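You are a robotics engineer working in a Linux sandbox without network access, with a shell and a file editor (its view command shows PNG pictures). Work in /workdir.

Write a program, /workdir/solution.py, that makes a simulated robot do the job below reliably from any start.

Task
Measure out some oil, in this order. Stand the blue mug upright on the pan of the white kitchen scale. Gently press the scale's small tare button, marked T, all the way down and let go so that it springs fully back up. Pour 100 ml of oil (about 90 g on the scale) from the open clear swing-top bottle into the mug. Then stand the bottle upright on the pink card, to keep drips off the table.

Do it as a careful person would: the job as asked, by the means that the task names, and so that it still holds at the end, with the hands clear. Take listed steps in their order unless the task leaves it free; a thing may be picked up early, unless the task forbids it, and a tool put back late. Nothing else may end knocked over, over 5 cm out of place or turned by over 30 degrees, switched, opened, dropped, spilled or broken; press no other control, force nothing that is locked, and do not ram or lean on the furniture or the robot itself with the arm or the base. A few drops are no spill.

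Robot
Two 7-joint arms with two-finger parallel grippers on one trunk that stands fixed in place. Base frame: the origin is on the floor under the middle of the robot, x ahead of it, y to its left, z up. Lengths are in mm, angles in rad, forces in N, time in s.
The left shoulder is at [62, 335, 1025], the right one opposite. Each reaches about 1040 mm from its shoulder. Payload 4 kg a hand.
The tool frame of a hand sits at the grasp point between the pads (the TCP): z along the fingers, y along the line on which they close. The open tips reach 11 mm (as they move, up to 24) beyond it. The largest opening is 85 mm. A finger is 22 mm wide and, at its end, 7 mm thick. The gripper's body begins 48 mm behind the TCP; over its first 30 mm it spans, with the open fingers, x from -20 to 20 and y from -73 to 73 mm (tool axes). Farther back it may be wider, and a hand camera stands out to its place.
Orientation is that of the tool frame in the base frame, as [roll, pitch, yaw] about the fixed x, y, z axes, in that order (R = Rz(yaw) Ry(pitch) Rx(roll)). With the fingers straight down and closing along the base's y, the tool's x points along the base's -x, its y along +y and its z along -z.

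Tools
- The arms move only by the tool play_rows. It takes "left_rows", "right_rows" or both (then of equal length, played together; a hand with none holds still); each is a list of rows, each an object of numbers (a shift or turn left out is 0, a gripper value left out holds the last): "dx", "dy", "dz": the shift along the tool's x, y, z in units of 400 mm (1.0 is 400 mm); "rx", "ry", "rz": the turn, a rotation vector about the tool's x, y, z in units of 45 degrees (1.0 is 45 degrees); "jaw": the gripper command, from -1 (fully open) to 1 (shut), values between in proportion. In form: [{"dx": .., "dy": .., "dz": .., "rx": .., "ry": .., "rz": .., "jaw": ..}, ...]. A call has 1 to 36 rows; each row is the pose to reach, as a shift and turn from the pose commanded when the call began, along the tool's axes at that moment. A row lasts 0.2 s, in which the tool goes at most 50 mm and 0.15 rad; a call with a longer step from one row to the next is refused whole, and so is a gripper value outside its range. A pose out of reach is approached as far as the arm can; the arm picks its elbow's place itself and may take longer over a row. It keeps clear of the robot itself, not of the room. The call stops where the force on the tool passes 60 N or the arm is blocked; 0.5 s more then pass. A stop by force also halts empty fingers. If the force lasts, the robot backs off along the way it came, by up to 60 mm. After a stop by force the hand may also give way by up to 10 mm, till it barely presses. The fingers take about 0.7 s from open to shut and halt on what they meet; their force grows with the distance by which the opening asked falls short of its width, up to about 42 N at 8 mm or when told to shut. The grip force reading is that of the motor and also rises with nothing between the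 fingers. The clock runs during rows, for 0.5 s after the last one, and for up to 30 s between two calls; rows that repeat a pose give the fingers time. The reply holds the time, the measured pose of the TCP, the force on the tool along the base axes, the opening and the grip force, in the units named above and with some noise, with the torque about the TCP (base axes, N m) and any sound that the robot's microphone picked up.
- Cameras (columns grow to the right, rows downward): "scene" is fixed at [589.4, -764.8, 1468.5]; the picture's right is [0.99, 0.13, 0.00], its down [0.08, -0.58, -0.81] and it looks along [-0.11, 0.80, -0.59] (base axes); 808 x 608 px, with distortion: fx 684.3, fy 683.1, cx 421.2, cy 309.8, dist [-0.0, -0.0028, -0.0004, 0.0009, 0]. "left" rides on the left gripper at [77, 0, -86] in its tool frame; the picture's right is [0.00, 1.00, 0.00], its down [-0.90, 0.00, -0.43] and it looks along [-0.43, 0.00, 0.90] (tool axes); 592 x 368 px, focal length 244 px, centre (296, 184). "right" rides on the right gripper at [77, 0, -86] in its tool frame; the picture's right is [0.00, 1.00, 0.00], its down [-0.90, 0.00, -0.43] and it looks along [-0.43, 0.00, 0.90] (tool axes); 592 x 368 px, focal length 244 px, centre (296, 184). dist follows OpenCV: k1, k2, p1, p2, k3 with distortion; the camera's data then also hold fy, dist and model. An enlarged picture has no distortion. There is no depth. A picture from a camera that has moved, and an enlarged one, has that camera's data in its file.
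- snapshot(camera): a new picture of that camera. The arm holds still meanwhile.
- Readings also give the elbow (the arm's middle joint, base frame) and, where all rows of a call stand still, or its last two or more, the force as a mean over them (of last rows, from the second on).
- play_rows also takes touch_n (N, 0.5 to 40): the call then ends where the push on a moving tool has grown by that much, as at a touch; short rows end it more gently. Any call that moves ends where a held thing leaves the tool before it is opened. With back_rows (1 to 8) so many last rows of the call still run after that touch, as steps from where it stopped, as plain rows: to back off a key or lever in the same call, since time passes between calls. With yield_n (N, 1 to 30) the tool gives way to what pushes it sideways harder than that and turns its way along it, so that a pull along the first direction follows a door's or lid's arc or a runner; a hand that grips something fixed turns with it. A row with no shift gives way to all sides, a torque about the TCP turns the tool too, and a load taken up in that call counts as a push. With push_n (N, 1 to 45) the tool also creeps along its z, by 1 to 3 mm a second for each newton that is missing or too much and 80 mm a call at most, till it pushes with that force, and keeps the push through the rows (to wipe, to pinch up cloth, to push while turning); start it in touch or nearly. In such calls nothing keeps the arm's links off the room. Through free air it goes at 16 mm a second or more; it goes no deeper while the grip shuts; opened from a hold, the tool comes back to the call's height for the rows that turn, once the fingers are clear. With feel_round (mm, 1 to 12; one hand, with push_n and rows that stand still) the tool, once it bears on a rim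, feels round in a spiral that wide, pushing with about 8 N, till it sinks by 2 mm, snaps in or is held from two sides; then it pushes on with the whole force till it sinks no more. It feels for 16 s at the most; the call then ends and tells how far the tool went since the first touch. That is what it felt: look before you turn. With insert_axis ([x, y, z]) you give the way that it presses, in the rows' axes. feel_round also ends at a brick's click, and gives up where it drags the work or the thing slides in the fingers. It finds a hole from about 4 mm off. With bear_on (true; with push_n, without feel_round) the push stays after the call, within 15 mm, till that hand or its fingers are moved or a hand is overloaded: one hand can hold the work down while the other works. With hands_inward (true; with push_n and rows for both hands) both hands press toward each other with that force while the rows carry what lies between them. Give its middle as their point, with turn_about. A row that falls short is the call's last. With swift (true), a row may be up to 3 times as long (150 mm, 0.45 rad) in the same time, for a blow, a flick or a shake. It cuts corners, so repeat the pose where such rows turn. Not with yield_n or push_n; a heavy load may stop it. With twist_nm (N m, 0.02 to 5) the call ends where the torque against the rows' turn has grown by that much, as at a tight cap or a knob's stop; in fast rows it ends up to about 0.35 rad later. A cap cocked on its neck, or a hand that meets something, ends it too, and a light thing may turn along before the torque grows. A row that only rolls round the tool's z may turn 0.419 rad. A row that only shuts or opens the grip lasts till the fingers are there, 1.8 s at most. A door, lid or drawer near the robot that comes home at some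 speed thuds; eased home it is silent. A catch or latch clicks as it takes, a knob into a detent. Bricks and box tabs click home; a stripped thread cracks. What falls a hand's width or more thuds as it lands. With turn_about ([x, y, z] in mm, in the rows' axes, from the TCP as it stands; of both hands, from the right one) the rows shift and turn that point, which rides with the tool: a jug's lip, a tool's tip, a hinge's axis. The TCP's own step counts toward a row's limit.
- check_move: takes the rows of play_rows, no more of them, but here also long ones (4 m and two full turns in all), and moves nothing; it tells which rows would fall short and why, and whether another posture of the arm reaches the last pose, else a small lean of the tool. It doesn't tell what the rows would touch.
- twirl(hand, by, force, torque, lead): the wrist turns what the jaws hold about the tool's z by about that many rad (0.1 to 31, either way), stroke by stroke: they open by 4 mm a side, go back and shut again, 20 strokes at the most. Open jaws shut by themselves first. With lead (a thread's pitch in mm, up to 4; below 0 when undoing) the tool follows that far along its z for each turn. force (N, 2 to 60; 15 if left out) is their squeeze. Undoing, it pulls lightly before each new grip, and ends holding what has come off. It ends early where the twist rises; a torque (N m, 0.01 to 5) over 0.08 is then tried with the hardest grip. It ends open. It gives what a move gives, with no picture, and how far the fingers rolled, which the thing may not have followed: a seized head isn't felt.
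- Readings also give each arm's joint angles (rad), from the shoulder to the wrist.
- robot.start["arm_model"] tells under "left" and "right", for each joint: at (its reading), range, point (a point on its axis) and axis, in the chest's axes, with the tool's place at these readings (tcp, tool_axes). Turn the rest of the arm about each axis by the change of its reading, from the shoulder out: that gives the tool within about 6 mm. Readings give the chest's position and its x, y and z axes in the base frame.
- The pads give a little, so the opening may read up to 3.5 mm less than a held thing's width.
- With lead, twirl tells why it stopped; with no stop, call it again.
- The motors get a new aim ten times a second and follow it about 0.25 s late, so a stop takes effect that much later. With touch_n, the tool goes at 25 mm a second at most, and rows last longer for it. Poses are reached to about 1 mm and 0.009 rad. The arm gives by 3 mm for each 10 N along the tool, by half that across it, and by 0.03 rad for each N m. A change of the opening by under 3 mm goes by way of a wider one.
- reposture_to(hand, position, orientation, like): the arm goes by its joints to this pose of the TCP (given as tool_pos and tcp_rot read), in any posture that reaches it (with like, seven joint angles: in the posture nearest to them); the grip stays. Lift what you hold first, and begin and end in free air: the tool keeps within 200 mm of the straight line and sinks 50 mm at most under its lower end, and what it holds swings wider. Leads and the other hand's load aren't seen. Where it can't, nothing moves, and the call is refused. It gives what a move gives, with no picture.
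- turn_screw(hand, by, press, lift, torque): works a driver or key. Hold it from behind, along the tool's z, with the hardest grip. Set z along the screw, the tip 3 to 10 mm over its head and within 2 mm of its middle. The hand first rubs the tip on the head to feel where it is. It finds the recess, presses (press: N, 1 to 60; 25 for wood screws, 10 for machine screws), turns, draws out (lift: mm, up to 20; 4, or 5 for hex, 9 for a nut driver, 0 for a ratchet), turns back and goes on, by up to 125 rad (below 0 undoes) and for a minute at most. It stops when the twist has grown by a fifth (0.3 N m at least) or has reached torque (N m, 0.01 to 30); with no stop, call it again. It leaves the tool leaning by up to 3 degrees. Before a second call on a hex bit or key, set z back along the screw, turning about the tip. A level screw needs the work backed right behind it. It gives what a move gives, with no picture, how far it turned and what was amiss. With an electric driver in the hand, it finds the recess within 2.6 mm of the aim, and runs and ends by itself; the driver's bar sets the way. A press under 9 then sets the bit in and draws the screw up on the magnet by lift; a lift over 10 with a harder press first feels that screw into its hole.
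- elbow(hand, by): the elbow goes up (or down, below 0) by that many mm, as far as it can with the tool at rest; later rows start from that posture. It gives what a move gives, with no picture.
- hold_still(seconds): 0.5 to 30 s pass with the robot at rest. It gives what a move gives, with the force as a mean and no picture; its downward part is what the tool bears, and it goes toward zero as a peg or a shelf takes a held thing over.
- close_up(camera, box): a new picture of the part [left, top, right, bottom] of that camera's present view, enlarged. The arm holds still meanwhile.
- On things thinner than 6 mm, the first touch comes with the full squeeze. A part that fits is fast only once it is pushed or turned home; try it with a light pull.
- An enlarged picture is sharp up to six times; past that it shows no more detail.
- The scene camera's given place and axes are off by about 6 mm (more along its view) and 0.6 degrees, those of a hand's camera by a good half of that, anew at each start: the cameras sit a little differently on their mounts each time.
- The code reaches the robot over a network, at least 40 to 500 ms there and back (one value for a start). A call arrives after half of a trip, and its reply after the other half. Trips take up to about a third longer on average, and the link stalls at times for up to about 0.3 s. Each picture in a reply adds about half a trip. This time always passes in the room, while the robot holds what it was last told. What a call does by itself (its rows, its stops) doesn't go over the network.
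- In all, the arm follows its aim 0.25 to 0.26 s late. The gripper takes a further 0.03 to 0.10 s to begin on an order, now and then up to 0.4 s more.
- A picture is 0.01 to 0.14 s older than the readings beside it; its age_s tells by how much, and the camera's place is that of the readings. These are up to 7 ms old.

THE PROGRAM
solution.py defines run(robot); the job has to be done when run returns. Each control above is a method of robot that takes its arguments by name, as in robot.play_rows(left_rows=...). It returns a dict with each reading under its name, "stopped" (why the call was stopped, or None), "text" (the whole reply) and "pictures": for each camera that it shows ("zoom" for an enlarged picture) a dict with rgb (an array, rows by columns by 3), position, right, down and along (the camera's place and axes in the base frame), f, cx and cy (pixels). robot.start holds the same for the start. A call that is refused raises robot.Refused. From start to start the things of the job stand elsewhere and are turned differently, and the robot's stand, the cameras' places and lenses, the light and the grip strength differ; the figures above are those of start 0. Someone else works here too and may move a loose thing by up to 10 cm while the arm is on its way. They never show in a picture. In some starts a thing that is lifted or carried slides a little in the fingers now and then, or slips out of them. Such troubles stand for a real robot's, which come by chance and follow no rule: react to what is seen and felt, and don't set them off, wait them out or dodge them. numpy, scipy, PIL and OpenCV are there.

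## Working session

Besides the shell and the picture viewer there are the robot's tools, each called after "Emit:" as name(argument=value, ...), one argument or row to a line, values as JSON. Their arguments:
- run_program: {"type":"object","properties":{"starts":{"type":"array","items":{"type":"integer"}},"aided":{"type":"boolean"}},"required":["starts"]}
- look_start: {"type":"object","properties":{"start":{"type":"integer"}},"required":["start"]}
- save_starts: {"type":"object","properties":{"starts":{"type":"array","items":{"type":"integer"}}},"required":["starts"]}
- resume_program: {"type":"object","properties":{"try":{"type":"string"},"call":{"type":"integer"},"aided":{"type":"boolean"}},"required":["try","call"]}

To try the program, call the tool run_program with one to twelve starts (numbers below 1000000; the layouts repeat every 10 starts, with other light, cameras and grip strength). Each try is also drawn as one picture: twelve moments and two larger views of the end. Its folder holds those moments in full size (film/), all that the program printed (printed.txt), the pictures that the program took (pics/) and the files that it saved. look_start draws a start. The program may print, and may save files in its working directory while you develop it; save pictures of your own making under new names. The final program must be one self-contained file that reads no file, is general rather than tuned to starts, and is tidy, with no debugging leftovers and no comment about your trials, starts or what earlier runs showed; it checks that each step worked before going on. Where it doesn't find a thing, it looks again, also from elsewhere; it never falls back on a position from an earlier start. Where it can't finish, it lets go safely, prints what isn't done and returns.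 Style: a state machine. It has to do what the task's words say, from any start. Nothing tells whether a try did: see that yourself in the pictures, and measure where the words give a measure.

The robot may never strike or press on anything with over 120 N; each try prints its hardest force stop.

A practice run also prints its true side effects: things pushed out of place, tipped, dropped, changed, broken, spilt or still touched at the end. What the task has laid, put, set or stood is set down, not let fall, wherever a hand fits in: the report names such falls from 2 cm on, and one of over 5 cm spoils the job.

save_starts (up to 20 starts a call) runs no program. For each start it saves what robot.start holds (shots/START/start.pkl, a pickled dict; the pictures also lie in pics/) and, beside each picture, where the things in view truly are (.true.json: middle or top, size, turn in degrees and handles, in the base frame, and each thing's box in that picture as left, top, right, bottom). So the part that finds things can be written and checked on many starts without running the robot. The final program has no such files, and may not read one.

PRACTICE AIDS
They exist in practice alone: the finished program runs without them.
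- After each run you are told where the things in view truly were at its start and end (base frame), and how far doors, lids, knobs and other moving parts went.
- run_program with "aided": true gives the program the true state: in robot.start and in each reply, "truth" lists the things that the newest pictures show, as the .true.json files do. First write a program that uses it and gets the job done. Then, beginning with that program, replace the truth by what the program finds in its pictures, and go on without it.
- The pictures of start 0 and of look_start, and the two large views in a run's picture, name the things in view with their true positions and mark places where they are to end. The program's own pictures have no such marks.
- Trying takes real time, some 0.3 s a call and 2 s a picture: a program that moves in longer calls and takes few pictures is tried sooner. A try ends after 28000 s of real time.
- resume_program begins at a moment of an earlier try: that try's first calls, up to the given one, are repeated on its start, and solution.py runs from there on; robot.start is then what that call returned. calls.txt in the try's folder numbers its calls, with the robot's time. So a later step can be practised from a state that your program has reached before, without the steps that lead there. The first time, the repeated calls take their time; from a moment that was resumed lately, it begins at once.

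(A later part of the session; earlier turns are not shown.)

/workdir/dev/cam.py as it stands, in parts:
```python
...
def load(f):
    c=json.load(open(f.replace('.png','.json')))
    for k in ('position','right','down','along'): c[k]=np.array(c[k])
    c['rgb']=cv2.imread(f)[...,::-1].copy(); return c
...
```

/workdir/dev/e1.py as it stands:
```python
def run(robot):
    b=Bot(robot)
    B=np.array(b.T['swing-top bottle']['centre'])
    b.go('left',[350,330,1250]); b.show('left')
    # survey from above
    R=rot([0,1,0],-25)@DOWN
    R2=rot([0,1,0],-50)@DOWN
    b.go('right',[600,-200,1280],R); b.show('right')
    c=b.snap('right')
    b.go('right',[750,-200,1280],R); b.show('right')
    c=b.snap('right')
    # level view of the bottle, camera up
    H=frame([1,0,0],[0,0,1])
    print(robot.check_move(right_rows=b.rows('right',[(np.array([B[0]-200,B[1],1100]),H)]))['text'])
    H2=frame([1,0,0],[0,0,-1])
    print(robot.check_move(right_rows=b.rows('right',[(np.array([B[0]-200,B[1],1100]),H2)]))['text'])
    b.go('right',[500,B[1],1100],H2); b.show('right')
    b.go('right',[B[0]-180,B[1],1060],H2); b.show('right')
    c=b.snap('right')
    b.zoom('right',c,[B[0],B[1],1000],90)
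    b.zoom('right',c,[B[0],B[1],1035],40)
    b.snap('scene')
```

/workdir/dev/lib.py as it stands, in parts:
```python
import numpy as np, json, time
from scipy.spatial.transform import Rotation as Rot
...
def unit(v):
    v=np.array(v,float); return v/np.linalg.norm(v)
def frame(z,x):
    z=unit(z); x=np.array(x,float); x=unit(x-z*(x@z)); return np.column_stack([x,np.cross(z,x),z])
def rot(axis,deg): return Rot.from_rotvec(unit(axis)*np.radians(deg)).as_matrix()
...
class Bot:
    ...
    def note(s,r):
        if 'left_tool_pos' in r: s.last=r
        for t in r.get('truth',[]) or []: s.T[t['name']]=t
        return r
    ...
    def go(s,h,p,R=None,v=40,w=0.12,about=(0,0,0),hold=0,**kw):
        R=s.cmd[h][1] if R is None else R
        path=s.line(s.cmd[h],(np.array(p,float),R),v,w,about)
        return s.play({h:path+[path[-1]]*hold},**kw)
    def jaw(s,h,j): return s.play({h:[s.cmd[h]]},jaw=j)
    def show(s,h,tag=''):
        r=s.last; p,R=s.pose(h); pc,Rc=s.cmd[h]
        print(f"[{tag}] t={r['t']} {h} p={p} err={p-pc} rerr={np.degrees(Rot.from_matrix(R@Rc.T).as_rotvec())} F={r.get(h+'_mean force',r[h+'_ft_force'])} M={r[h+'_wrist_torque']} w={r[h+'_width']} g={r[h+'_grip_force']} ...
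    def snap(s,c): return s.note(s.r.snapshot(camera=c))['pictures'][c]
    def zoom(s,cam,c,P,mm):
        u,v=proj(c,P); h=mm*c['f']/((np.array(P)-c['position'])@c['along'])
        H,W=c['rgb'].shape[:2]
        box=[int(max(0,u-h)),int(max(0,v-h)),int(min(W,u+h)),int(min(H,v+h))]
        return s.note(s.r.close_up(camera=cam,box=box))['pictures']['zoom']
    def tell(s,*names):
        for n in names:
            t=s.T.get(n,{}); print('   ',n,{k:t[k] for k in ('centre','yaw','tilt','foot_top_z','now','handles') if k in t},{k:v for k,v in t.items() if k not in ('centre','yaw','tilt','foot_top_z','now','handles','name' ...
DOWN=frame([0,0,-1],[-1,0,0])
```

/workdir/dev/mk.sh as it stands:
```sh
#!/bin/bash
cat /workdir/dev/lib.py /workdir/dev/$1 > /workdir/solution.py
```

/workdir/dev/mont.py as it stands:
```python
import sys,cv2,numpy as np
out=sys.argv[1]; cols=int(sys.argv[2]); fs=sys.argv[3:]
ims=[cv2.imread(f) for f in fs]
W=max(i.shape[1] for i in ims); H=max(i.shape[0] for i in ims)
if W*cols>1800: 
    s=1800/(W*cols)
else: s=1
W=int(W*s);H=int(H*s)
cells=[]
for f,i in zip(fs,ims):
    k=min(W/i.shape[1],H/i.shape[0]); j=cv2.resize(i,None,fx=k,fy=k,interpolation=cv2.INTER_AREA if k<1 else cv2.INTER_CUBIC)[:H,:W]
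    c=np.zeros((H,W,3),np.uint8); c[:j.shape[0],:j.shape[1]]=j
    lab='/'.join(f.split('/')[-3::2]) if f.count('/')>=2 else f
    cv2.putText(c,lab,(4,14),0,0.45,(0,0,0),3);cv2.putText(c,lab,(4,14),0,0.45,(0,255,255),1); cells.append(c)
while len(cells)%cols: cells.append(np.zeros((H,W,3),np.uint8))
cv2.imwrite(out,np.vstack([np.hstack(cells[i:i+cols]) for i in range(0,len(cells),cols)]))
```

View /workdir/tmp/a.png

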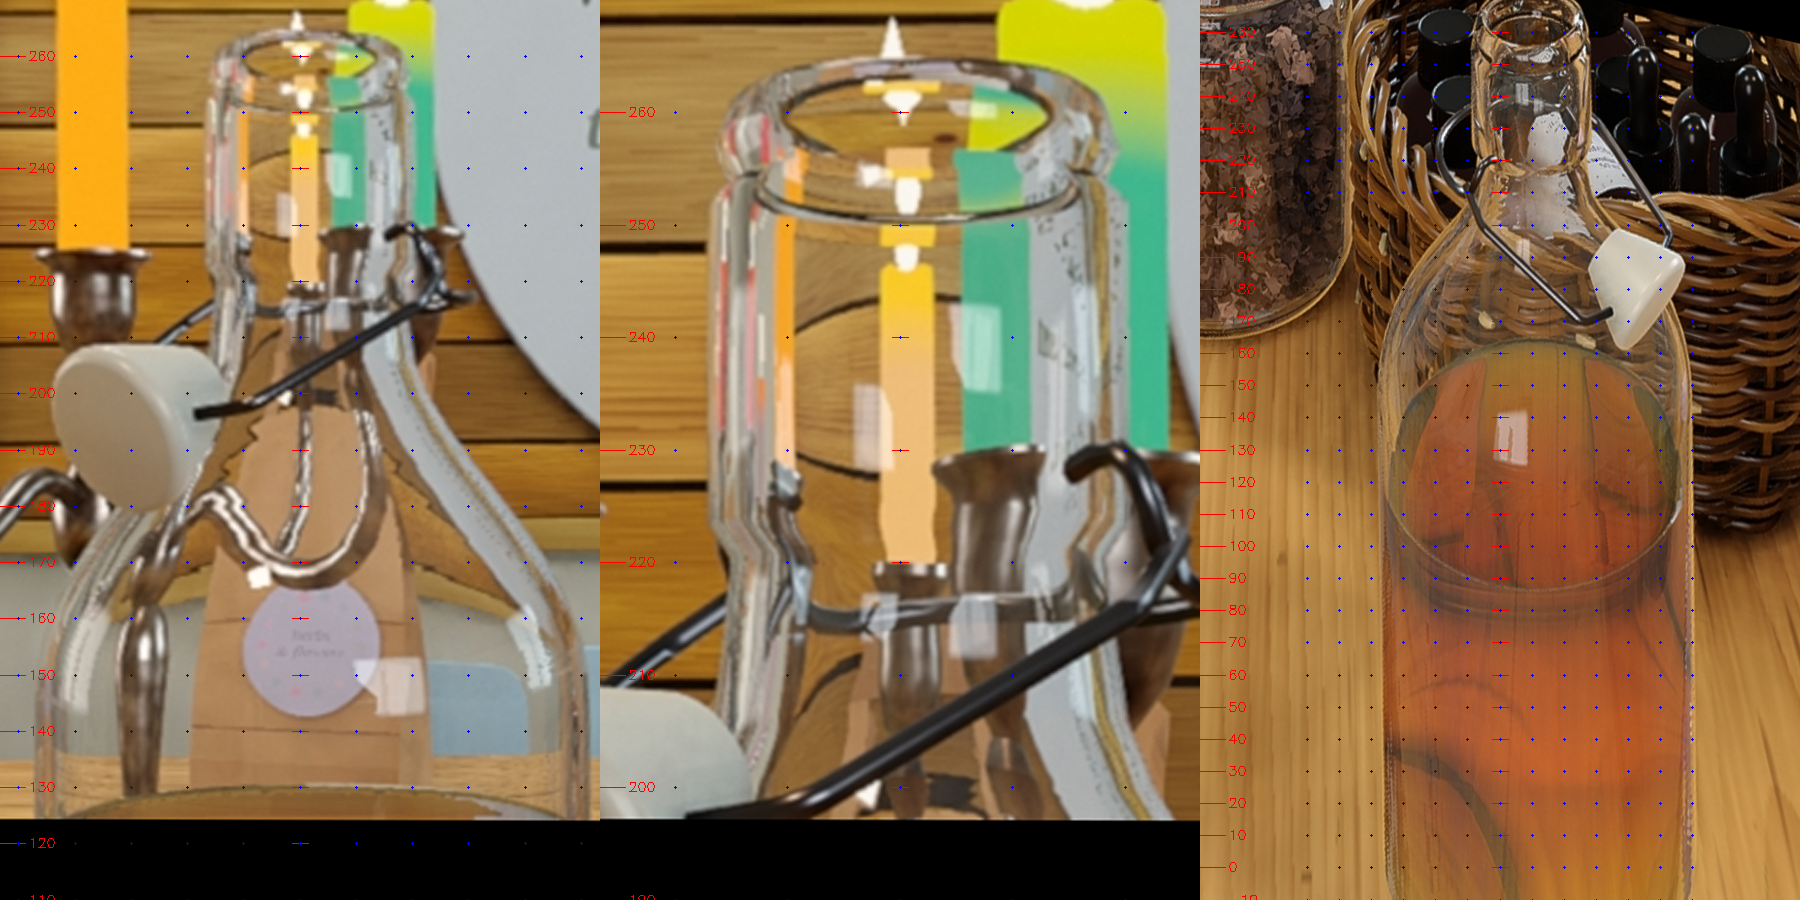

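```bash
cd /workdir/dev; cat >> lib.py <<'E'
class Kin:
    def __init__(s,start,h):
        m=start['arm_model'][h]; C=np.array(start['chest axes']).T; o=np.array(start['chest position'])
        s.at=np.array(m['at']); s.lo,s.hi=np.array(m['range']).T
        s.pt=np.array(m['point'])@C.T+o; s.ax=np.array([unit(C@a) for a in m['axis']])
        s.tcp=C@m['tcp']+o; s.R=Rot.from_matrix(C@np.array(m['tool_axes']).T).as_matrix()
        s.K=[np.array([[0,-a[2],a[1]],[a[2],0,-a[0]],[-a[1],a[0],0]]) for a in s.ax]; s.K2=[k@k for k in s.K]
    def fk(s,q):
        R=np.eye(3); t=np.zeros(3); P=np.zeros((7,3)); A=np.zeros((7,3))
        for i in range(7):
            P[i]=R@s.pt[i]+t; A[i]=R@s.ax[i]; d=q[i]-s.at[i]
            R=R@(np.eye(3)+np.sin(d)*s.K[i]+(1-np.cos(d))*s.K2[i]); t=P[i]-R@s.pt[i]
        return R@s.tcp+t,R@s.R,P,A
    def ik(s,p,R,q,it=60,m=0.05):
        q=np.array(q,float)
        for _ in range(it):
            pp,RR,P,A=s.fk(q)
            e=np.r_[(p-pp)/300,Rot.from_matrix(R@RR.T).as_rotvec()]
            if np.linalg.norm(e)<1e-3: return q
            J=np.vstack([np.cross(A,pp-P).T/300,A.T])
            dq=J.T@np.linalg.solve(J@J.T+1e-3*np.eye(6),e)
            q=np.clip(q+dq*min(1,0.5/np.abs(dq).max()),s.lo+m,s.hi-m)
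        return None
    def margin(s,q): return np.minimum(q-s.lo,s.hi-q)
E
cat > k1.py <<'E'
import pickle
exec(open('/workdir/dev/lib.py').read())
st=pickle.load(open('/workdir/shots/10/start.pkl','rb'))
for h in ('left','right'):
    k=Kin(st,h)
    p,R,P,A=k.fk(np.zeros(7)); print(h,p,'\n',R,'\n',P,'\n',A)
k=Kin(st,'right')
print(k.fk([1.583, 0.738, 0.726, 2.292, 2.087, 1.054, -0.028])[:3])
rng=np.random.default_rng(0)
for name,H in (('camup',frame([1,0,0],[0,0,1])),('camdown',frame([1,0,0],[0,0,-1]))):
    out=[]
    for i in range(60):
        q=k.ik(np.array([809,-47,1040.]),H,rng.uniform(k.lo,k.hi))
        if q is not None:
            el=k.fk(q)[2][3]
            if el[2]>1200: out.append((q,el))
    print(name)
    for q,el in sorted(out,key=lambda a:a[0][0]): print(q,el,k.margin(q).min().round(2))
E
python3 k1.py
```

```text
left [  60.09  328.67 2069.33] 
 [[-1. -0. -0.]
 [ 0. -1. -0.]
 [-0. -0.  1.]] 
 [[  60.07  329.99  896.3 ]
 [  60.04  335.36 1024.7 ]
 [  60.08  341.73 1235.12]
 [  60.06  335.41 1445.46]
 [  59.99  329.01 1653.87]
 [  60.    328.85 1759.83]
 [  60.05  328.64 1927.33]] 
 [[ 0.  0. -1.]
 [ 0.  1.  0.]
 [-0.  0.  1.]
 [ 0.  1. -0.]
 [-0.  0.  1.]
 [ 0.  1. -0.]
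 [-0. -0.  1.]]
right [  60.09 -328.74 2069.26] 
 [[-1. -0.  0.]
 [ 0. -1.  0.]
 [ 0.  0.  1.]] 
 [[  59.93 -330.01  896.3 ]
 [  59.92 -335.38 1024.7 ]
 [  59.95 -341.75 1235.01]
 [  59.98 -335.41 1445.42]
 [  59.99 -329.   1653.83]
 [  59.96 -328.83 1759.76]
 [  60.02 -328.66 1927.26]] 
 [[ 0.  0.  1.]
 [ 0.  1.  0.]
 [ 0. -0. -1.]
 [ 0.  1. -0.]
 [-0.  0. -1.]
 [ 0.  1. -0.]
 [-0. -0. -1.]]
(array([ 524.99,  -48.07, 1059.73]), array([[ 0.01, -0.  ,  1.  ],
       [ 0.  ,  1.  ,  0.  ],
       [-1.  ,  0.  ,  0.01]]), array([[  59.93, -330.01,  896.3 ],
       [  65.3 , -329.96, 1024.7 ],
       [  69.98, -188.37, 1180.27],
       [  63.52,  -43.74, 1333.09],
       [ 162.68,  -45.4 , 1149.68],
       [ 215.5 ,  -48.  , 1057.9 ],
       [ 383.  ,  -48.16, 1058.88]]))
camup
[-2.82 -0.93  2.8   1.59 -0.57 -1.14  0.57] [ 372.44 -207.24 1278.87] 0.23
[-2.7  -0.9   3.    1.58  2.53  1.06 -2.69] [ 349.75 -172.31 1286.38] 0.05
[-2.53 -0.9  -3.    1.58  2.49  0.95 -2.85] [ 320.41 -126.72 1285.78] 0.05
[ 0.14  1.07 -0.77  1.56  2.67  1.32 -2.27] [ 423.6  -284.47 1231.44] 0.38
[ 0.2   1.02 -0.65  1.56  2.63  1.27 -2.35] [ 410.13 -264.51 1248.59] 0.43
[ 0.37  0.93 -0.34  1.57 -0.61 -1.16  0.6 ] [ 376.77 -214.36 1276.25] 0.88
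[ 0.46  0.91 -0.18  1.58 -0.65 -1.1   0.5 ] [ 359.11 -187.34 1283.88] 0.95
[ 0.7   0.9   0.22  1.58  2.43  0.93 -2.87] [ 315.91 -120.21 1284.49] 0.19
[ 0.76  0.91  0.31  1.59 -0.72 -0.9   0.22] [ 306.32 -105.22 1281.21] 0.94
[ 0.83  0.93  0.43  1.59  2.41  0.84 -3.  ] [ 293.77  -85.29 1274.65] 0.06
[ 0.83  0.93  0.44  1.59  2.41  0.84 -3.  ] [ 292.63  -83.47 1273.93] 0.05
[1.02 1.03 0.79 1.6  2.43 0.67 3.  ] [ 255.88  -24.38 1237.46] 0.05
[1.02 1.03 0.79 1.6  2.43 0.67 3.  ] [ 255.86  -24.34 1237.43] 0.05
camdown
[-2.7  -0.9   3.    1.59 -0.61 -1.06 -2.69] [ 349.97 -172.72 1286.39] 0.05
[-2.7  -0.9   3.    1.59 -0.61 -1.06 -2.69] [ 349.96 -172.71 1286.39] 0.05
[-2.7  -0.9   3.    1.58  2.53  1.06  0.45] [ 349.83 -172.4  1286.35] 0.05
[-2.7  -0.9   3.    1.58  2.53  1.06  0.45] [ 349.8  -172.37 1286.35] 0.05
[-2.48 -0.91 -2.91  1.57  2.48  0.91  0.24] [ 310.78 -111.56 1282.95] 0.14
[-2.38 -0.93 -2.75  1.57 -0.68 -0.84 -3.  ] [ 293.68  -84.65 1274.68] 0.05
[ 0.15  1.06 -0.76  1.56 -0.47 -1.31 -2.28] [ 422.55 -283.09 1232.97] 0.73
[ 0.16  1.05 -0.74  1.56  2.66  1.31  0.85] [ 419.86 -279.15 1236.68] 0.39
[ 0.27  0.98 -0.52  1.57  2.58  1.22  0.7 ] [ 395.87 -243.17 1262.73] 0.47
[ 0.28  0.97 -0.51  1.57  2.58  1.22  0.7 ] [ 394.76 -241.56 1263.69] 0.48
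[ 0.72  0.9   0.25  1.59 -0.72 -0.92 -2.89] [ 312.57 -114.99 1283.5 ] 0.16
[ 0.83  0.93  0.44  1.59 -0.73 -0.84 -3.  ] [ 293.18  -84.36 1274.29] 0.05
[ 1.02  1.03  0.79  1.6  -0.71 -0.67  3.  ] [ 256.34  -25.11 1238.09] 0.05
[ 1.02  1.03  0.79  1.6  -0.71 -0.67  3.  ] [ 256.34  -25.11 1238.08] 0.05
[ 1.02  1.03  0.79  1.6  -0.71 -0.67  3.  ] [ 256.34  -25.1  1238.08] 0.05
[ 1.02  1.03  0.79  1.6  -0.71 -0.67  3.  ] [ 256.32  -25.08 1238.06] 0.05
```

```bash
cd /workdir/dev; cat >> lib.py <<'E'
def repost(b,h,p,R,like):
    k=Kin(b.r.start if 'arm_model' in b.r.start else b.model,h); q=k.ik(np.array(p,float),R,like)
    r=b.note(b.r.reposture_to(hand=h,position=[float(x) for x in p],orientation=[float(x) for x in Rot.from_matrix(R).as_euler('xyz')],like=[float(x) for x in (like if q is None else q)]))
    b.cmd[h]=(np.array(p,float),R); print('repost',r['stopped'],q); b.show(h,'repost'); return r
E
cat > e2.py <<'E'
def run(robot):
    b=Bot(robot)
    B=np.array(b.T['swing-top bottle']['centre'])
    b.go('left',[350,330,1250]); b.show('left')
    H=frame([1,0,0],[0,0,1])
    repost(b,'right',[B[0]-150,B[1],1150],H,[0.46,0.91,-0.18,1.58,-0.65,-1.1,0.5])
    b.go('right',[B[0]-100,B[1],1042],H,hold=2); b.show('right')
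    c=b.snap('right')
    b.go('right',[B[0]+3,B[1],1042],H,v=20,hold=2); b.show('right')
    c=b.snap('right')
    b.jaw('right',1); b.show('right','grip')
    b.go('right',[B[0]+3,B[1],1100],H,v=10,hold=4); b.show('right','lift')
    b.note(robot.hold_still(seconds=2)); b.show('right')
    b.snap('right'); b.tell('swing-top bottle','bottle stopper','wire lever')
    b.go('right',[B[0]-100,100,1100],H,v=20,hold=4); b.show('right','carry')
    b.go('right',[B[0]-100,100,1070],H,v=20,hold=4); b.show('right','carry')
    for a in (10,20,30,40,50,60,70):
        b.go('right',[B[0]-100,100,1070],rot([1,0,0],a)@H,w=0.05,hold=4); b.show('right',f'roll {a}')
        b.snap('scene');b.tell('swing-top bottle','bottle stopper','wire lever')
E
./mk.sh e2.py
```

```text
(no output)
```

Emit:
run_program(
  starts=[10],
  aided=true,
)

```text
start 10: the program ran to its end; ended at 49 s after 26 calls; force stops 0; side effects: oil flask tipped; spilled 299 ml or g; oil flask was dropped, not set down; something was spilt; picture: runs/004_start10/film.png
truly, at the start (base frame, mm): mug middle [422.0, -268.0, 847.0], turned 123.0 degrees; kitchen scale pan top [618.0, 100.0, 818.0], turned -90.0 degrees; kitchen scale tare button middle [514.0, 45.0, 819.0], slid to -0.0 (shut 0.0, open 2.0); swing-top bottle middle [809.0, -47.0, 930.0], turned 7.0 degrees; order card middle [572.0, -176.0, 800.0], turned -26.0 degrees; kitchen scale middle [600.0, 100.0, 809.0], turned -90.0 degrees; bottle stopper middle [782.0, -21.0, 996.0], turned to 115.0 degrees (shut 0.0, open 115.0); wire lever middle [824.0, -62.0, 1017.0], turned to 0.1 degrees (shut 34.0, open 0.0); bottle cap middle [707.0, -245.0, 913.0], turned 3.0 degrees; dropper cap middle [705.0, -203.0,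 875.0], turned -117.0 degrees; dropper cap middle [733.0, -178.0, 875.0], turned -134.0 degrees
truly, at the end (base frame, mm): mug middle [422.0, -268.0, 847.0], turned 123.0 degrees; kitchen scale pan top [618.0, 100.0, 818.0], turned -90.0 degrees; kitchen scale tare button middle [514.0, 45.0, 819.0], slid to -0.0 (shut 0.0, open 2.0); swing-top bottle middle [819.0, 311.0, 848.0], turned -38.0 degrees; order card middle [572.0, -176.0, 800.0], turned -26.0 degrees; kitchen scale middle [600.0, 100.0, 809.0], turned -90.0 degrees; candle middle [994.0, 61.0, 1068.0], turned -90.0 degrees; oregano sprig middle [867.0, 103.0, 810.0], turned 90.0 degrees; dropper cap middle [733.0, -178.0, 875.0], turned -134.0 degrees; sage sprig middle [931.0, 64.0, 810.0], turned 90.0 degrees; oil bottle middle [782.0, -203.0, 904.0], turned -161.0 degrees; mint sprig middle [992.0, 67.0, 830.0], turned 170.0 degrees; dropper cap middle [705.0, -203.0, 875.0], turned -117.0 degrees; mint sprig middle [932.0, 184.0, 810.0], turned -90.0 degrees; dropper bottle middle [733.0, -178.0, 853.0], turned -134.0 degrees; dropper cap middle [745.0, -220.0, 875.0], turned 73.0 degrees
truly, parts that move: kitchen scale tare button slides from 0 (shut) to 2 (open) mm: -0 at the start, -0 to -0 on the way, -0 at the end; bottle stopper turns from 0 (shut) to 115 (open) degrees: 115 at the start, 115 to 115 on the way, 115 at the end; wire lever turns from 34 (shut) to 0 (open) degrees: 0.1 at the start, 0.1 to 0.4 on the way, 0.4 at the end
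682.0, 147.0, 1039.0], 'now': 115.0, 'handles': [[679.0, 150.0, 1039.0]]} {}
    wire lever {'centre': [722.0, 99.0, 1039.0], 'now': 0.4, 'handles': [[728.0, 93.0, 1037.0]]} {}
[roll 40] t=40.7 right p=[ 709.5  100.4 1068.1] err=[ 0.5  0.4 -1.9] rerr=[-0.31  0.63 -0.08] F=[0.02, 0.19, -12.79] M=[-1.05, 0.13, 0.01] w=36.1 g=32.3 q=[0.71, 0.916, -0.339, 1.461, -0.937, -1.276, 0.098] el=[314.9, -117.0, 1282.7]
    swing-top bottle {'centre': [716.0, 161.0, 970.0], 'yaw': -1.0, 'tilt': 32, 'foot_top_z': [831.0, 1109.0]} {}
    bottle stopper {'centre': [688.0, 152.0, 1040.0], 'now': 115.0, 'handles': [[686.0, 155.0, 1040.0]]} {}
    wire lever {'centre': [723.0, 101.0, 1036.0], 'now': 0.4, 'handles': [[729.0, 95.0, 1033.0]]} {}
STOP stopped in row 8 (right hand): the held thing left the tool; the commanded pose is now the measured one
[roll 50] t=43.0 right p=[ 710.2   99.3 1092.3] err=[0. 0. 0.] rerr=[0. 0. 0.] F=[0.27, 0.26, -8.95] M=[-0.01, -0.06, -0.03] w=0.1 g=26.4 q=[0.693, 0.899, -0.37, 1.452, -0.918, -1.297, -0.082] el=[313.8, -125.3, 1286.5]
    swing-top bottle {'centre': [820.0, 310.0, 848.0], 'yaw': -38.0, 'tilt': 90, 'foot_top_z': [781.0, 915.0]} {}
    bottle stopper {'centre': [688.0, 152.0, 1040.0], 'now': 115.0, 'handles': [[686.0, 155.0, 1040.0]]} {}
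    wire lever {'centre': [723.0, 101.0, 1036.0], 'now': 0.4, 'handles': [[729.0, 95.0, 1033.0]]} {}
[roll 60] t=46.2 right p=[ 708.7  100.  1060.7] err=[-0.3  0.  -9.3] rerr=[-0.48  0.31  0.21] F=[-0.08, 0.01, -0.07] M=[-0.01, 0.01, -0.02] w=0.1 g=26.8 q=[0.679, 0.941, -0.394, 1.47, -0.895, -1.316, -0.25] el=[327.3, -119.6, 1274.2]
    swing-top bottle {'centre': [819.0, 311.0, 848.0], 'yaw': -38.0, 'tilt': 90, 'foot_top_z': [782.0, 915.0]} {}
    bottle stopper {'centre': [688.0, 152.0, 1040.0], 'now': 115.0, 'handles': [[686.0, 155.0, 1040.0]]} {}
    wire lever {'centre': [723.0, 101.0, 1036.0], 'now': 0.4, 'handles': [[729.0, 95.0, 1033.0]]} {}
[roll 70] t=48.6 right p=[ 709.    99.8 1060.3] err=[ 0.  -0.2 -9.7] rerr=[-0.4   0.06  0.25] F=[-0.12, 0.17, -0.01] M=[-0.01, 0.0, -0.03] w=0.1 g=26.6 q=[0.661, 0.951, -0.426, 1.47, -0.876, -1.337, -0.415] el=[331.5, -123.6, 1268.8]
    swing-top bottle {'centre': [819.0, 311.0, 848.0], 'yaw': -38.0, 'tilt': 90, 'foot_top_z': [782.0, 915.0]} {}
    bottle stopper {'centre': [688.0, 152.0, 1040.0], 'now': 115.0, 'handles': [[686.0, 155.0, 1040.0]]} {}
    wire lever {'centre': [723.0, 101.0, 1036.0], 'now': 0.4, 'handles': [[729.0, 95.0, 1033.0]]} {}
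```

```bash
cd /workdir; cat runs/004_start10/printed.txt | cut -c1-220; ls runs/004_start10/pics/*.png;  python3 dev/mont.py tmp/a.png 3 $(ls runs/004_start10/pics/*.png | grep -v 000_ | head -9)
```

```text
[] t=4.2 left p=[ 346.9  330.5 1250.8] err=[-3.1  0.5  0.8] rerr=[-0.18 -0.29  0.06] F=[-0.5, -0.8, -0.6] M=[-0.01, 0.01, -0.02] w=85.1 g=0.1 q=[-1.222, 0.339, -1.819, 1.189, 0.361, 2.007, 2.691] el=[93.2, 459.4, 1423.4]
repost None [ 0.58  0.53 -0.26  1.94 -0.88 -1.2   0.61]
[repost] t=13.6 right p=[ 659.2  -46.7 1149.5] err=[ 0.2  0.3 -0.5] rerr=[ 0.18 -0.28 -0.2 ] F=[0.5, 1.1, 0.6] M=[0.01, 0.0, -0.02] w=85.4 g=0.1 q=[0.611, 0.529, -0.223, 1.937, -0.885, -1.189, 0.592] el=[237.2, -209.8, 1
[] t=15.2 right p=[ 706.9  -48.7 1040.4] err=[-2.1 -1.7 -1.6] rerr=[ 0.15 -0.23 -0.25] F=[0.19, 0.02, -0.22] M=[-0.05, 0.02, -0.02] w=85.4 g=0.0 q=[0.567, 0.805, -0.187, 1.883, -0.721, -1.307, 0.401] el=[317.3, -173.7, 1
[] t=17.6 right p=[ 811.2  -47.5 1042.5] err=[-0.8 -0.5  0.5] rerr=[ 0.14 -0.24 -0.08] F=[0.28, -0.05, -0.26] M=[0.01, -0.01, 0.04] w=85.4 g=0.0 q=[0.489, 0.906, -0.134, 1.569, -0.66, -1.075, 0.478] el=[355.2, -182.1, 12
[grip] t=19.2 right p=[ 811.   -47.2 1042.9] err=[-1.  -0.2  0.9] rerr=[ 0.12 -0.25 -0.14] F=[-0.17, 0.39, 0.21] M=[0.18, -0.12, 0.21] w=34.2 g=32.9 q=[0.489, 0.904, -0.134, 1.569, -0.66, -1.075, 0.478] el=[354.4, -181.9
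[lift] t=22.7 right p=[ 811.9  -47.  1100.1] err=[-0.1  0.   0.1] rerr=[-0.11  0.49 -0.03] F=[0.21, 0.06, -12.57] M=[0.02, -0.03, 0.03] w=34.2 g=33.1 q=[0.478, 0.799, -0.15, 1.546, -0.728, -0.972, 0.59] el=[333.1, -195.9
[] t=25.3 right p=[ 811.9  -47.1 1099.9] err=[-0.1 -0.1 -0.1] rerr=[-0.12  0.37 -0.09] F=[-0.08, 0.07, -12.6] M=[-0.02, -0.03, -0.03] w=34.2 g=33.2 q=[0.478, 0.799, -0.15, 1.546, -0.726, -0.974, 0.59] el=[333.1, -195.9, 
    swing-top bottle {'centre': [810.0, -48.0, 987.0], 'yaw': 7.0, 'tilt': 0, 'foot_top_z': [856.0, 1117.0]} {}
    bottle stopper {'centre': [783.0, -21.0, 1053.0], 'now': 115.0, 'handles': [[781.0, -19.0, 1051.0]]} {}
    wire lever {'centre': [825.0, -62.0, 1074.0], 'now': 0.2, 'handles': [[831.0, -68.0, 1074.0]]} {}
[carry] t=28.7 right p=[ 708.4   99.7 1101.2] err=[-0.6 -0.3  1.2] rerr=[-0.18  0.34 -0.09] F=[0.01, 0.46, -12.62] M=[-0.01, -0.01, -0.01] w=34.2 g=32.8 q=[0.782, 0.845, -0.213, 1.454, -1.019, -1.185, 0.805] el=[289.9, -
[carry] t=30.5 right p=[ 708.6   99.4 1071.2] err=[-0.4 -0.6  1.2] rerr=[-0.18  0.35  0.02] F=[-0.03, 0.16, -13.11] M=[-0.01, 0.0, -0.02] w=34.2 g=32.9 q=[0.787, 0.892, -0.201, 1.468, -0.993, -1.211, 0.742] el=[292.6, -1
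[roll 10] t=32.7 right p=[ 708.8   99.5 1071. ] err=[-0.2 -0.5  1. ] rerr=[-0.39  0.15 -0.07] F=[-0.03, 0.23, -12.74] M=[-0.31, -0.02, 0.03] w=34.2 g=32.8 q=[0.773, 0.897, -0.229, 1.466, -0.981, -1.23, 0.579] el=[298.1, 
    swing-top bottle {'centre': [707.0, 116.0, 959.0], 'yaw': 7.0, 'tilt': 8, 'foot_top_z': [822.0, 1095.0]} {}
    bottle stopper {'centre': [680.0, 133.0, 1028.0], 'now': 115.0, 'handles': [[678.0, 135.0, 1027.0]]} {}
    wire lever {'centre': [722.0, 89.0, 1043.0], 'now': 0.3, 'handles': [[728.0, 83.0, 1042.0]]} {}
[roll 20] t=35.1 right p=[ 708.8   99.6 1069.8] err=[-0.2 -0.4 -0.2] rerr=[-0.19  0.24 -0.15] F=[0.21, 0.02, -12.41] M=[-0.62, -0.03, 0.0] w=34.2 g=32.6 q=[0.756, 0.904, -0.258, 1.466, -0.967, -1.244, 0.412] el=[304.8, -
    swing-top bottle {'centre': [707.0, 135.0, 962.0], 'yaw': 6.0, 'tilt': 18, 'foot_top_z': [821.0, 1102.0]} {}
    bottle stopper {'centre': [680.0, 140.0, 1033.0], 'now': 115.0, 'handles': [[678.0, 143.0, 1032.0]]} {}
    wire lever {'centre': [722.0, 94.0, 1040.0], 'now': 0.3, 'handles': [[728.0, 88.0, 1038.0]]} {}
[roll 30] t=37.5 right p=[ 708.9  100.4 1069.9] err=[-0.1  0.4 -0.1] rerr=[-0.39  0.26 -0.18] F=[0.15, -0.13, -12.78] M=[-0.94, 0.03, -0.02] w=34.1 g=32.5 q=[0.74, 0.909, -0.288, 1.461, -0.958, -1.258, 0.253] el=[308.6, 
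    swing-top bottle {'centre': [709.0, 152.0, 968.0], 'yaw': 5.0, 'tilt': 27, 'foot_top_z': [828.0, 1109.0]} {}
    bottle stopper {'centre': [682.0, 147.0, 1039.0], 'now': 115.0, 'handles': [[679.0, 150.0, 1039.0]]} {}
    wire lever {'centre': [722.0, 99.0, 1039.0], 'now': 0.4, 'handles': [[728.0, 93.0, 1037.0]]} {}
[roll 40] t=40.7 right p=[ 709.5  100.4 1068.1] err=[ 0.5  0.4 -1.9] rerr=[-0.31  0.63 -0.08] F=[0.02, 0.19, -12.79] M=[-1.05, 0.13, 0.01] w=36.1 g=32.3 q=[0.71, 0.916, -0.339, 1.461, -0.937, -1.276, 0.098] el=[314.9, -1
    swing-top bottle {'centre': [716.0, 161.0, 970.0], 'yaw': -1.0, 'tilt': 32, 'foot_top_z': [831.0, 1109.0]} {}
    bottle stopper {'centre': [688.0, 152.0, 1040.0], 'now': 115.0, 'handles': [[686.0, 155.0, 1040.0]]} {}
    wire lever {'centre': [723.0, 101.0, 1036.0], 'now': 0.4, 'handles': [[729.0, 95.0, 1033.0]]} {}
STOP stopped in row 8 (right hand): the held thing left the tool; the commanded pose is now the measured one
[roll 50] t=43.0 right p=[ 710.2   99.3 1092.3] err=[0. 0. 0.] rerr=[0. 0. 0.] F=[0.27, 0.26, -8.95] M=[-0.01, -0.06, -0.03] w=0.1 g=26.4 q=[0.693, 0.899, -0.37, 1.452, -0.918, -1.297, -0.082] el=[313.8, -125.3, 1286.5]
    swing-top bottle {'centre': [820.0, 310.0, 848.0], 'yaw': -38.0, 'tilt': 90, 'foot_top_z': [781.0, 915.0]} {}
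    bottle stopper {'centre': [688.0, 152.0, 1040.0], 'now': 115.0, 'handles': [[686.0, 155.0, 1040.0]]} {}
    wire lever {'centre': [723.0, 101.0, 1036.0], 'now': 0.4, 'handles': [[729.0, 95.0, 1033.0]]} {}
[roll 60] t=46.2 right p=[ 708.7  100.  1060.7] err=[-0.3  0.  -9.3] rerr=[-0.48  0.31  0.21] F=[-0.08, 0.01, -0.07] M=[-0.01, 0.01, -0.02] w=0.1 g=26.8 q=[0.679, 0.941, -0.394, 1.47, -0.895, -1.316, -0.25] el=[327.3, -1
    swing-top bottle {'centre': [819.0, 311.0, 848.0], 'yaw': -38.0, 'tilt': 90, 'foot_top_z': [782.0, 915.0]} {}
    bottle stopper {'centre': [688.0, 152.0, 1040.0], 'now': 115.0, 'handles': [[686.0, 155.0, 1040.0]]} {}
    wire lever {'centre': [723.0, 101.0, 1036.0], 'now': 0.4, 'handles': [[729.0, 95.0, 1033.0]]} {}
[roll 70] t=48.6 right p=[ 709.    99.8 1060.3] err=[ 0.  -0.2 -9.7] rerr=[-0.4   0.06  0.25] F=[-0.12, 0.17, -0.01] M=[-0.01, 0.0, -0.03] w=0.1 g=26.6 q=[0.661, 0.951, -0.426, 1.47, -0.876, -1.337, -0.415] el=[331.5, -1
    swing-top bottle {'centre': [819.0, 311.0, 848.0], 'yaw': -38.0, 'tilt': 90, 'foot_top_z': [782.0, 915.0]} {}
    bottle stopper {'centre': [688.0, 152.0, 1040.0], 'now': 115.0, 'handles': [[686.0, 155.0, 1040.0]]} {}
    wire lever {'centre': [723.0, 101.0, 1036.0], 'now': 0.4, 'handles': [[729.0, 95.0, 1033.0]]} {}
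runs/004_start10/pics/000_left.png
runs/004_start10/pics/000_right.png
runs/004_start10/pics/000_scene.png
runs/004_start10/pics/005_right.png
runs/004_start10/pics/007_right.png
runs/004_start10/pics/013_right.png
runs/004_start10/pics/018_scene.png
runs/004_start10/pics/020_scene.png
runs/004_start10/pics/022_scene.png
runs/004_start10/pics/024_scene.png
runs/004_start10/pics/026_scene.png
runs/004_start10/pics/028_scene.png
runs/004_start10/pics/030_scene.png
```

View /workdir/tmp/a.png

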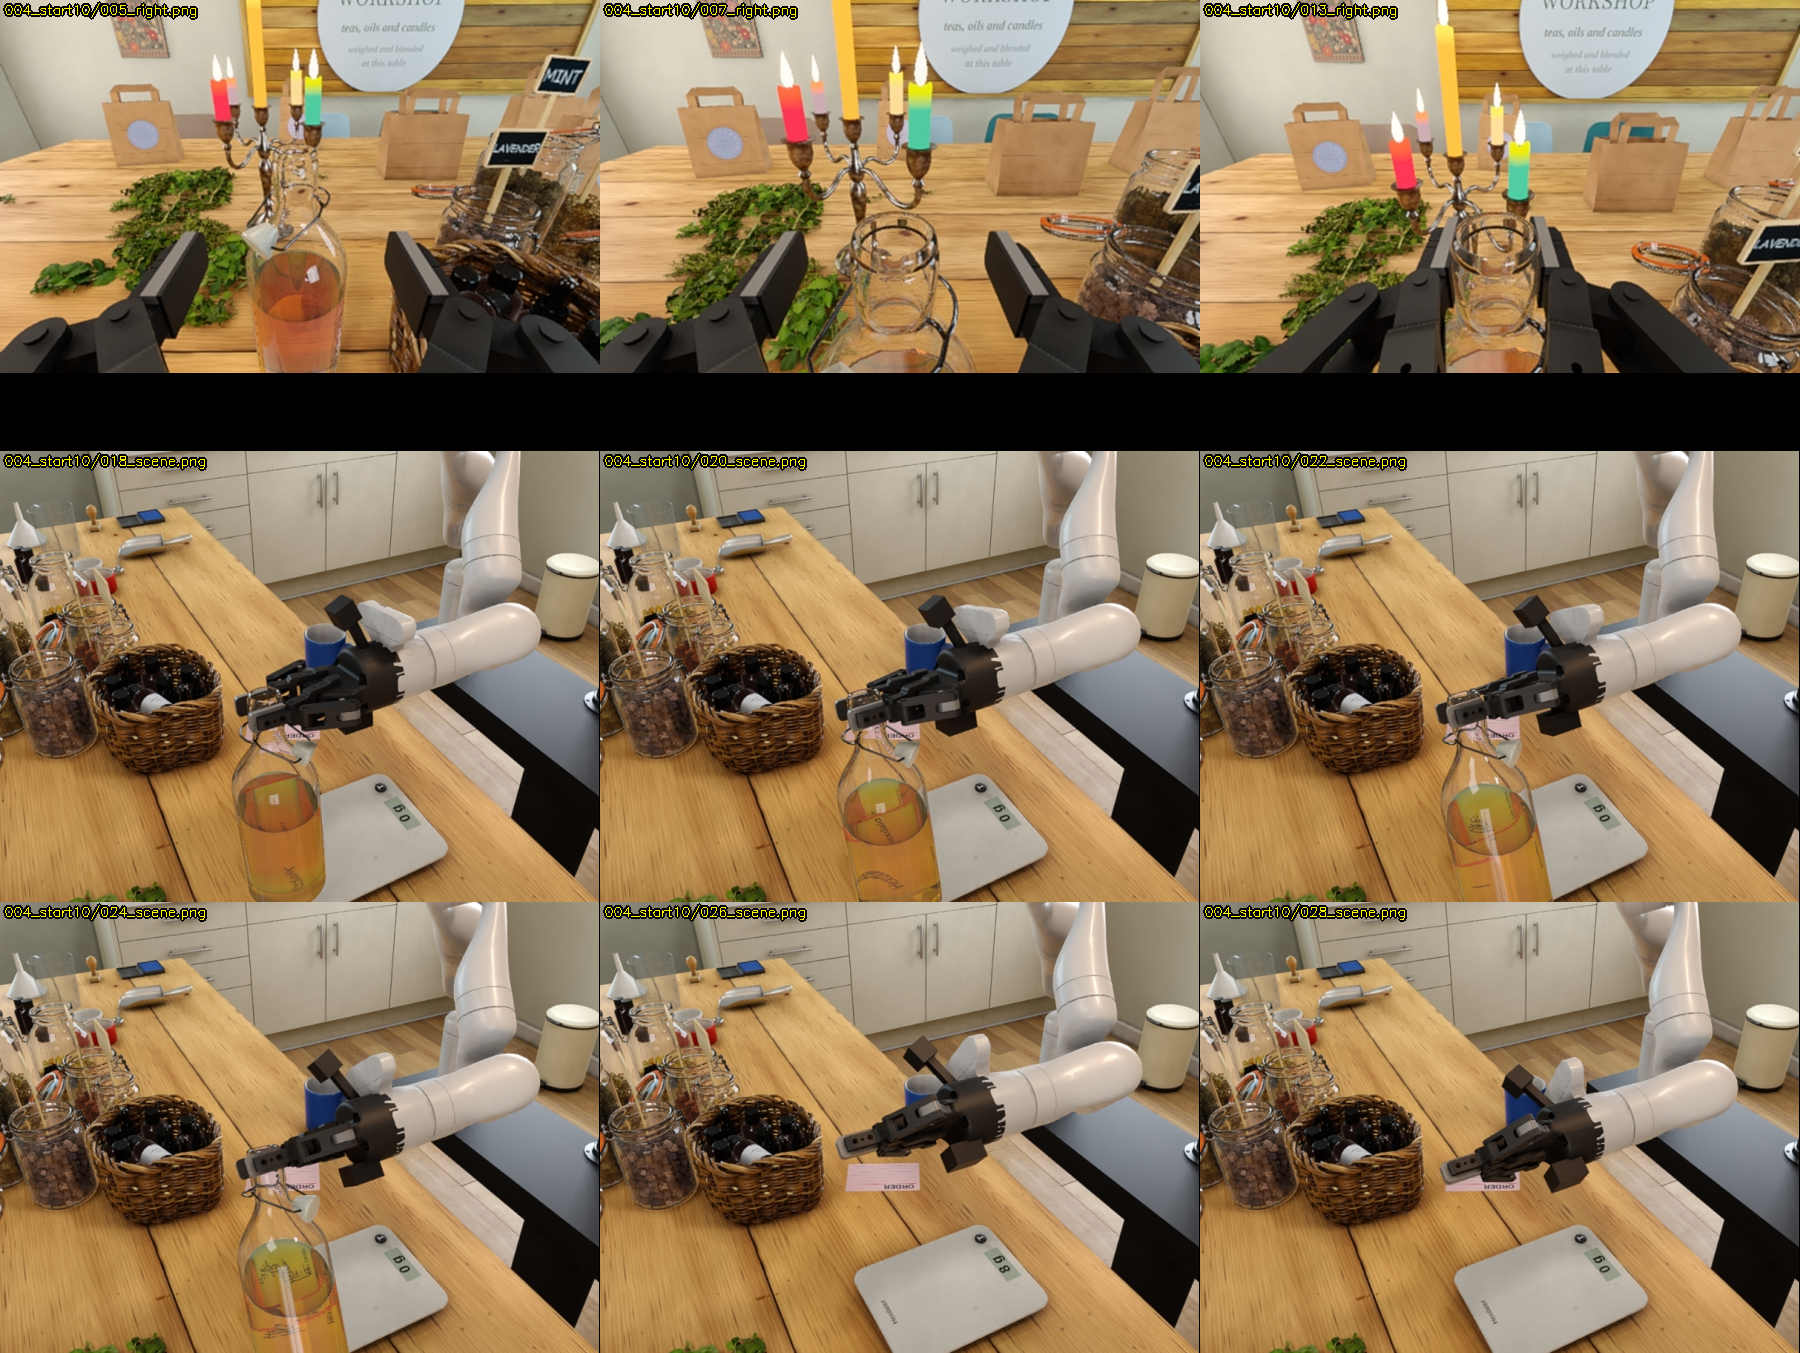

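```bash
cd /workdir/dev; sed -i 's/^import numpy as np, json, time/import numpy as np, json, time, warnings\nwarnings.simplefilter("ignore")/' lib.py; cat > e3.py <<'E'
def run(robot):
    b=Bot(robot)
    B=np.array(b.T['swing-top bottle']['centre'])
    b.go('left',[350,330,1250]); b.show('left')
    H=frame([1,0,0],[0,0,1])
    repost(b,'right',[B[0]-150,B[1],1150],H,[0.46,0.91,-0.18,1.58,-0.65,-1.1,0.5])
    b.go('right',[B[0]-100,B[1],1045],H,hold=2); b.show('right')
    b.go('right',[B[0]+10,B[1],1045],H,v=20,hold=2); b.show('right')
    b.go('right',[B[0]+27,B[1],1045],H,v=3,hold=2,touch_n=2); b.show('right')
    c=b.snap('right')
    b.jaw('right',1); b.show('right','grip')
    c=b.snap('right'); c=b.snap('scene'); b.zoom('scene',c,[B[0]-30,B[1],1040],70)
    b.go('right',[B[0]+27,B[1],1075],H,v=10,hold=4); b.show('right','lift')
    b.tell('swing-top bottle','bottle stopper','wire lever')
    b.go('right',[B[0]-50,100,1075],H,v=20,hold=4); b.show('right','carry')
    for a in (20,30,40,50,60,70):
        r=b.go('right',[B[0]-50,100,1075],rot([1,0,0],a)@H,w=0.05,hold=4); b.show('right',f'roll {a}')
        b.snap('right');b.tell('swing-top bottle')
        if r['stopped']: break
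E
./mk.sh e3.py
```

```text
(no output)
```

Emit:
run_program(
  starts=[10],
  aided=true,
)

```text
start 10: the program ran to its end; ended at 35 s after 18 calls; force stops 0; side effects: none; picture: runs/005_start10/film.png
truly, at the start (base frame, mm): mug middle [422.0, -268.0, 847.0], turned 123.0 degrees; kitchen scale pan top [618.0, 100.0, 818.0], turned -90.0 degrees; kitchen scale tare button middle [514.0, 45.0, 819.0], slid to -0.0 (shut 0.0, open 2.0); swing-top bottle middle [809.0, -47.0, 930.0], turned 7.0 degrees; order card middle [572.0, -176.0, 800.0], turned -26.0 degrees; kitchen scale middle [600.0, 100.0, 809.0], turned -90.0 degrees; bottle stopper middle [782.0, -21.0, 996.0], turned to 115.0 degrees (shut 0.0, open 115.0); wire lever middle [824.0, -62.0, 1017.0], turned to 0.1 degrees (shut 34.0, open 0.0); bottle cap middle [707.0, -245.0, 913.0], turned 3.0 degrees; dropper cap middle [705.0, -203.0, 875.0], turned -117.0 degrees; dropper cap middle [733.0, -178.0, 875.0], turned -134.0 degrees
truly, at the end (base frame, mm): mug middle [422.0, -268.0, 847.0], turned 123.0 degrees; kitchen scale pan top [616.0, 101.0, 818.0], turned -89.0 degrees; kitchen scale tare button middle [513.0, 44.0, 819.0], slid to -0.0 (shut 0.0, open 2.0); swing-top bottle middle [757.0, 172.0, 930.0], turned 8.0 degrees; order card middle [572.0, -176.0, 800.0], turned -26.0 degrees; wire lever middle [772.0, 158.0, 1017.0], turned to 0.7 degrees (shut 34.0, open 0.0); bottle stopper middle [730.0, 199.0, 996.0], turned to 115.0 degrees (shut 0.0, open 115.0); candle middle [994.0, 61.0, 1068.0], turned -90.0 degrees; candle middle [973.0, -69.0, 1067.0], turned -90.0 degrees; oregano sprig middle [867.0, 103.0, 810.0], turned 90.0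 degrees; kitchen scale middle [598.0, 100.0, 809.0], turned -89.0 degrees; mint sprig middle [992.0, 67.0, 830.0], turned 170.0 degrees; sage sprig middle [931.0, 64.0, 810.0], turned 90.0 degrees; candle middle [1088.0, 19.0, 1128.0], turned -90.0 degrees; dropper cap middle [733.0, -178.0, 875.0], turned -134.0 degrees; mint sprig middle [932.0, 184.0, 810.0], turned -90.0 degrees
truly, parts that move: kitchen scale tare button slides from 0 (shut) to 2 (open) mm: -0 at the start, -0 to -0 on the way, -0 at the end; bottle stopper turns from 0 (shut) to 115 (open) degrees: 115 at the start, 115 to 115 on the way, 115 at the end; wire lever turns from 34 (shut) to 0 (open) degrees: 0.1 at the start, 0.1 to 0.7 on the way, 0.7 at the end
] el=[353.8, -182.8, 1285.8]
[] t=19.6 right p=[ 835.7  -47.2 1045.2] err=[-0.3 -0.2  0.2] rerr=[-0.09  0.06  0.14] F=[0.11, -0.22, 0.08] M=[0.0, 0.01, 0.03] w=85.4 g=0.1 q=[0.471, 0.929, -0.122, 1.485, -0.656, -1.007, 0.506] el=[361.6, -184.7, 1276.2]
[grip] t=21.2 right p=[ 835.6  -46.9 1045.6] err=[-0.4  0.1  0.6] rerr=[-0.09  0.05  0.08] F=[0.17, 0.28, 0.09] M=[0.11, -0.04, 0.03] w=34.0 g=18.6 q=[0.473, 0.927, -0.122, 1.485, -0.656, -1.007, 0.506] el=[361.6, -184.7, 1276.2]
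STOP stopped in row 7 (right hand): the arm was blocked; the commanded pose is now the measured one
[lift] t=24.3 right p=[ 837.8  -46.4 1046. ] err=[0. 0. 0.] rerr=[0. 0. 0.] F=[0.09, -0.17, -11.41] M=[0.0, -0.24, 0.01] w=34.0 g=18.6 q=[0.468, 0.927, -0.131, 1.477, -0.663, -0.997, 0.532] el=[361.0, -183.2, 1276.8]
    swing-top bottle {'centre': [811.0, -47.0, 930.0], 'yaw': 8.0, 'tilt': 0, 'foot_top_z': [800.0, 1060.0]} {}
    bottle stopper {'centre': [784.0, -21.0, 996.0], 'now': 115.0, 'handles': [[782.0, -18.0, 995.0]]} {}
    wire lever {'centre': [827.0, -61.0, 1017.0], 'now': 0.1, 'handles': [[833.0, -68.0, 1017.0]]} {}
[carry] t=27.5 right p=[ 760.3  100.5 1052.1] err=[  1.3   0.5 -22.9] rerr=[-0.94  1.63  0.08] F=[1.44, 0.59, -11.24] M=[0.14, -0.38, 0.0] w=33.2 g=18.7 q=[0.731, 0.97, -0.194, 1.325, -0.972, -1.112, 0.799] el=[322.3, -102.4, 1265.4]
[roll 20] t=30.4 right p=[ 759.8  100.6 1055.5] err=[  0.8   0.6 -19.5] rerr=[-1.96  1.46  0.06] F=[1.62, -0.05, -10.69] M=[-0.41, -0.46, -0.04] w=34.9 g=17.8 q=[0.702, 0.974, -0.251, 1.325, -0.946, -1.14, 0.49] el=[328.1, -109.9, 1262.3]
    swing-top bottle {'centre': [745.0, 126.0, 936.0], 'yaw': 10.0, 'tilt': 13, 'foot_top_z': [794.0, 1078.0]} {}
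[roll 30] t=32.8 right p=[ 760.1  100.8 1058.5] err=[  1.1   0.8 -16.5] rerr=[-2.15  1.58  0.23] F=[0.53, -0.63, -10.45] M=[-0.66, -0.24, 0.0] w=35.4 g=17.9 q=[0.684, 0.972, -0.284, 1.323, -0.934, -1.147, 0.337] el=[331.1, -115.6, 1265.3]
    swing-top bottle {'centre': [744.0, 134.0, 936.0], 'yaw': 10.0, 'tilt': 15, 'foot_top_z': [793.0, 1079.0]} {}
STOP stopped in row 7 (right hand): the held thing left the tool; the commanded pose is now the measured one
[roll 40] t=34.8 right p=[ 759.3   99.6 1093.3] err=[0. 0. 0.] rerr=[0. 0. 0.] F=[-0.06, 0.61, -2.95] M=[-0.03, -0.14, 0.01] w=0.0 g=26.8 q=[0.67, 0.942, -0.316, 1.312, -0.918, -1.173, 0.155] el=[330.7, -125.0, 1271.1]
    swing-top bottle {'centre': [757.0, 172.0, 930.0], 'yaw': 8.0, 'tilt': 0, 'foot_top_z': [800.0, 1060.0]} {}
```

```bash
cd /workdir/dev; cat > e4.py <<'E'
def run(robot):
    b=Bot(robot)
    b.go('left',[480,330,1000],jaw=1); b.show('left')
    s,c=np.sin(np.radians(25.5)),np.cos(np.radians(25.5))
    R=frame([0,c,-s],[0,-s,-c])
    repost(b,'right',[480,-60,1120],R,[0.2,0.7,-0.5,1.7,0,-0.5,-2.0])
    P=[480,330,1090]
    cam=b.snap('right'); b.zoom('right',cam,P,130); b.show('left')
    b.go('left',[480,330,1000],rot([0,0,1],90)@DOWN,hold=2); b.show('left')
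    b.zoom('right',cam,P,130)
    b.jaw('left',-0.3); b.show('left')
    b.zoom('right',cam,P,130)
    b.jaw('left',-1); b.show('left')
    b.zoom('right',cam,P,130)
E
./mk.sh e4.py
```

```text
(no output)
```

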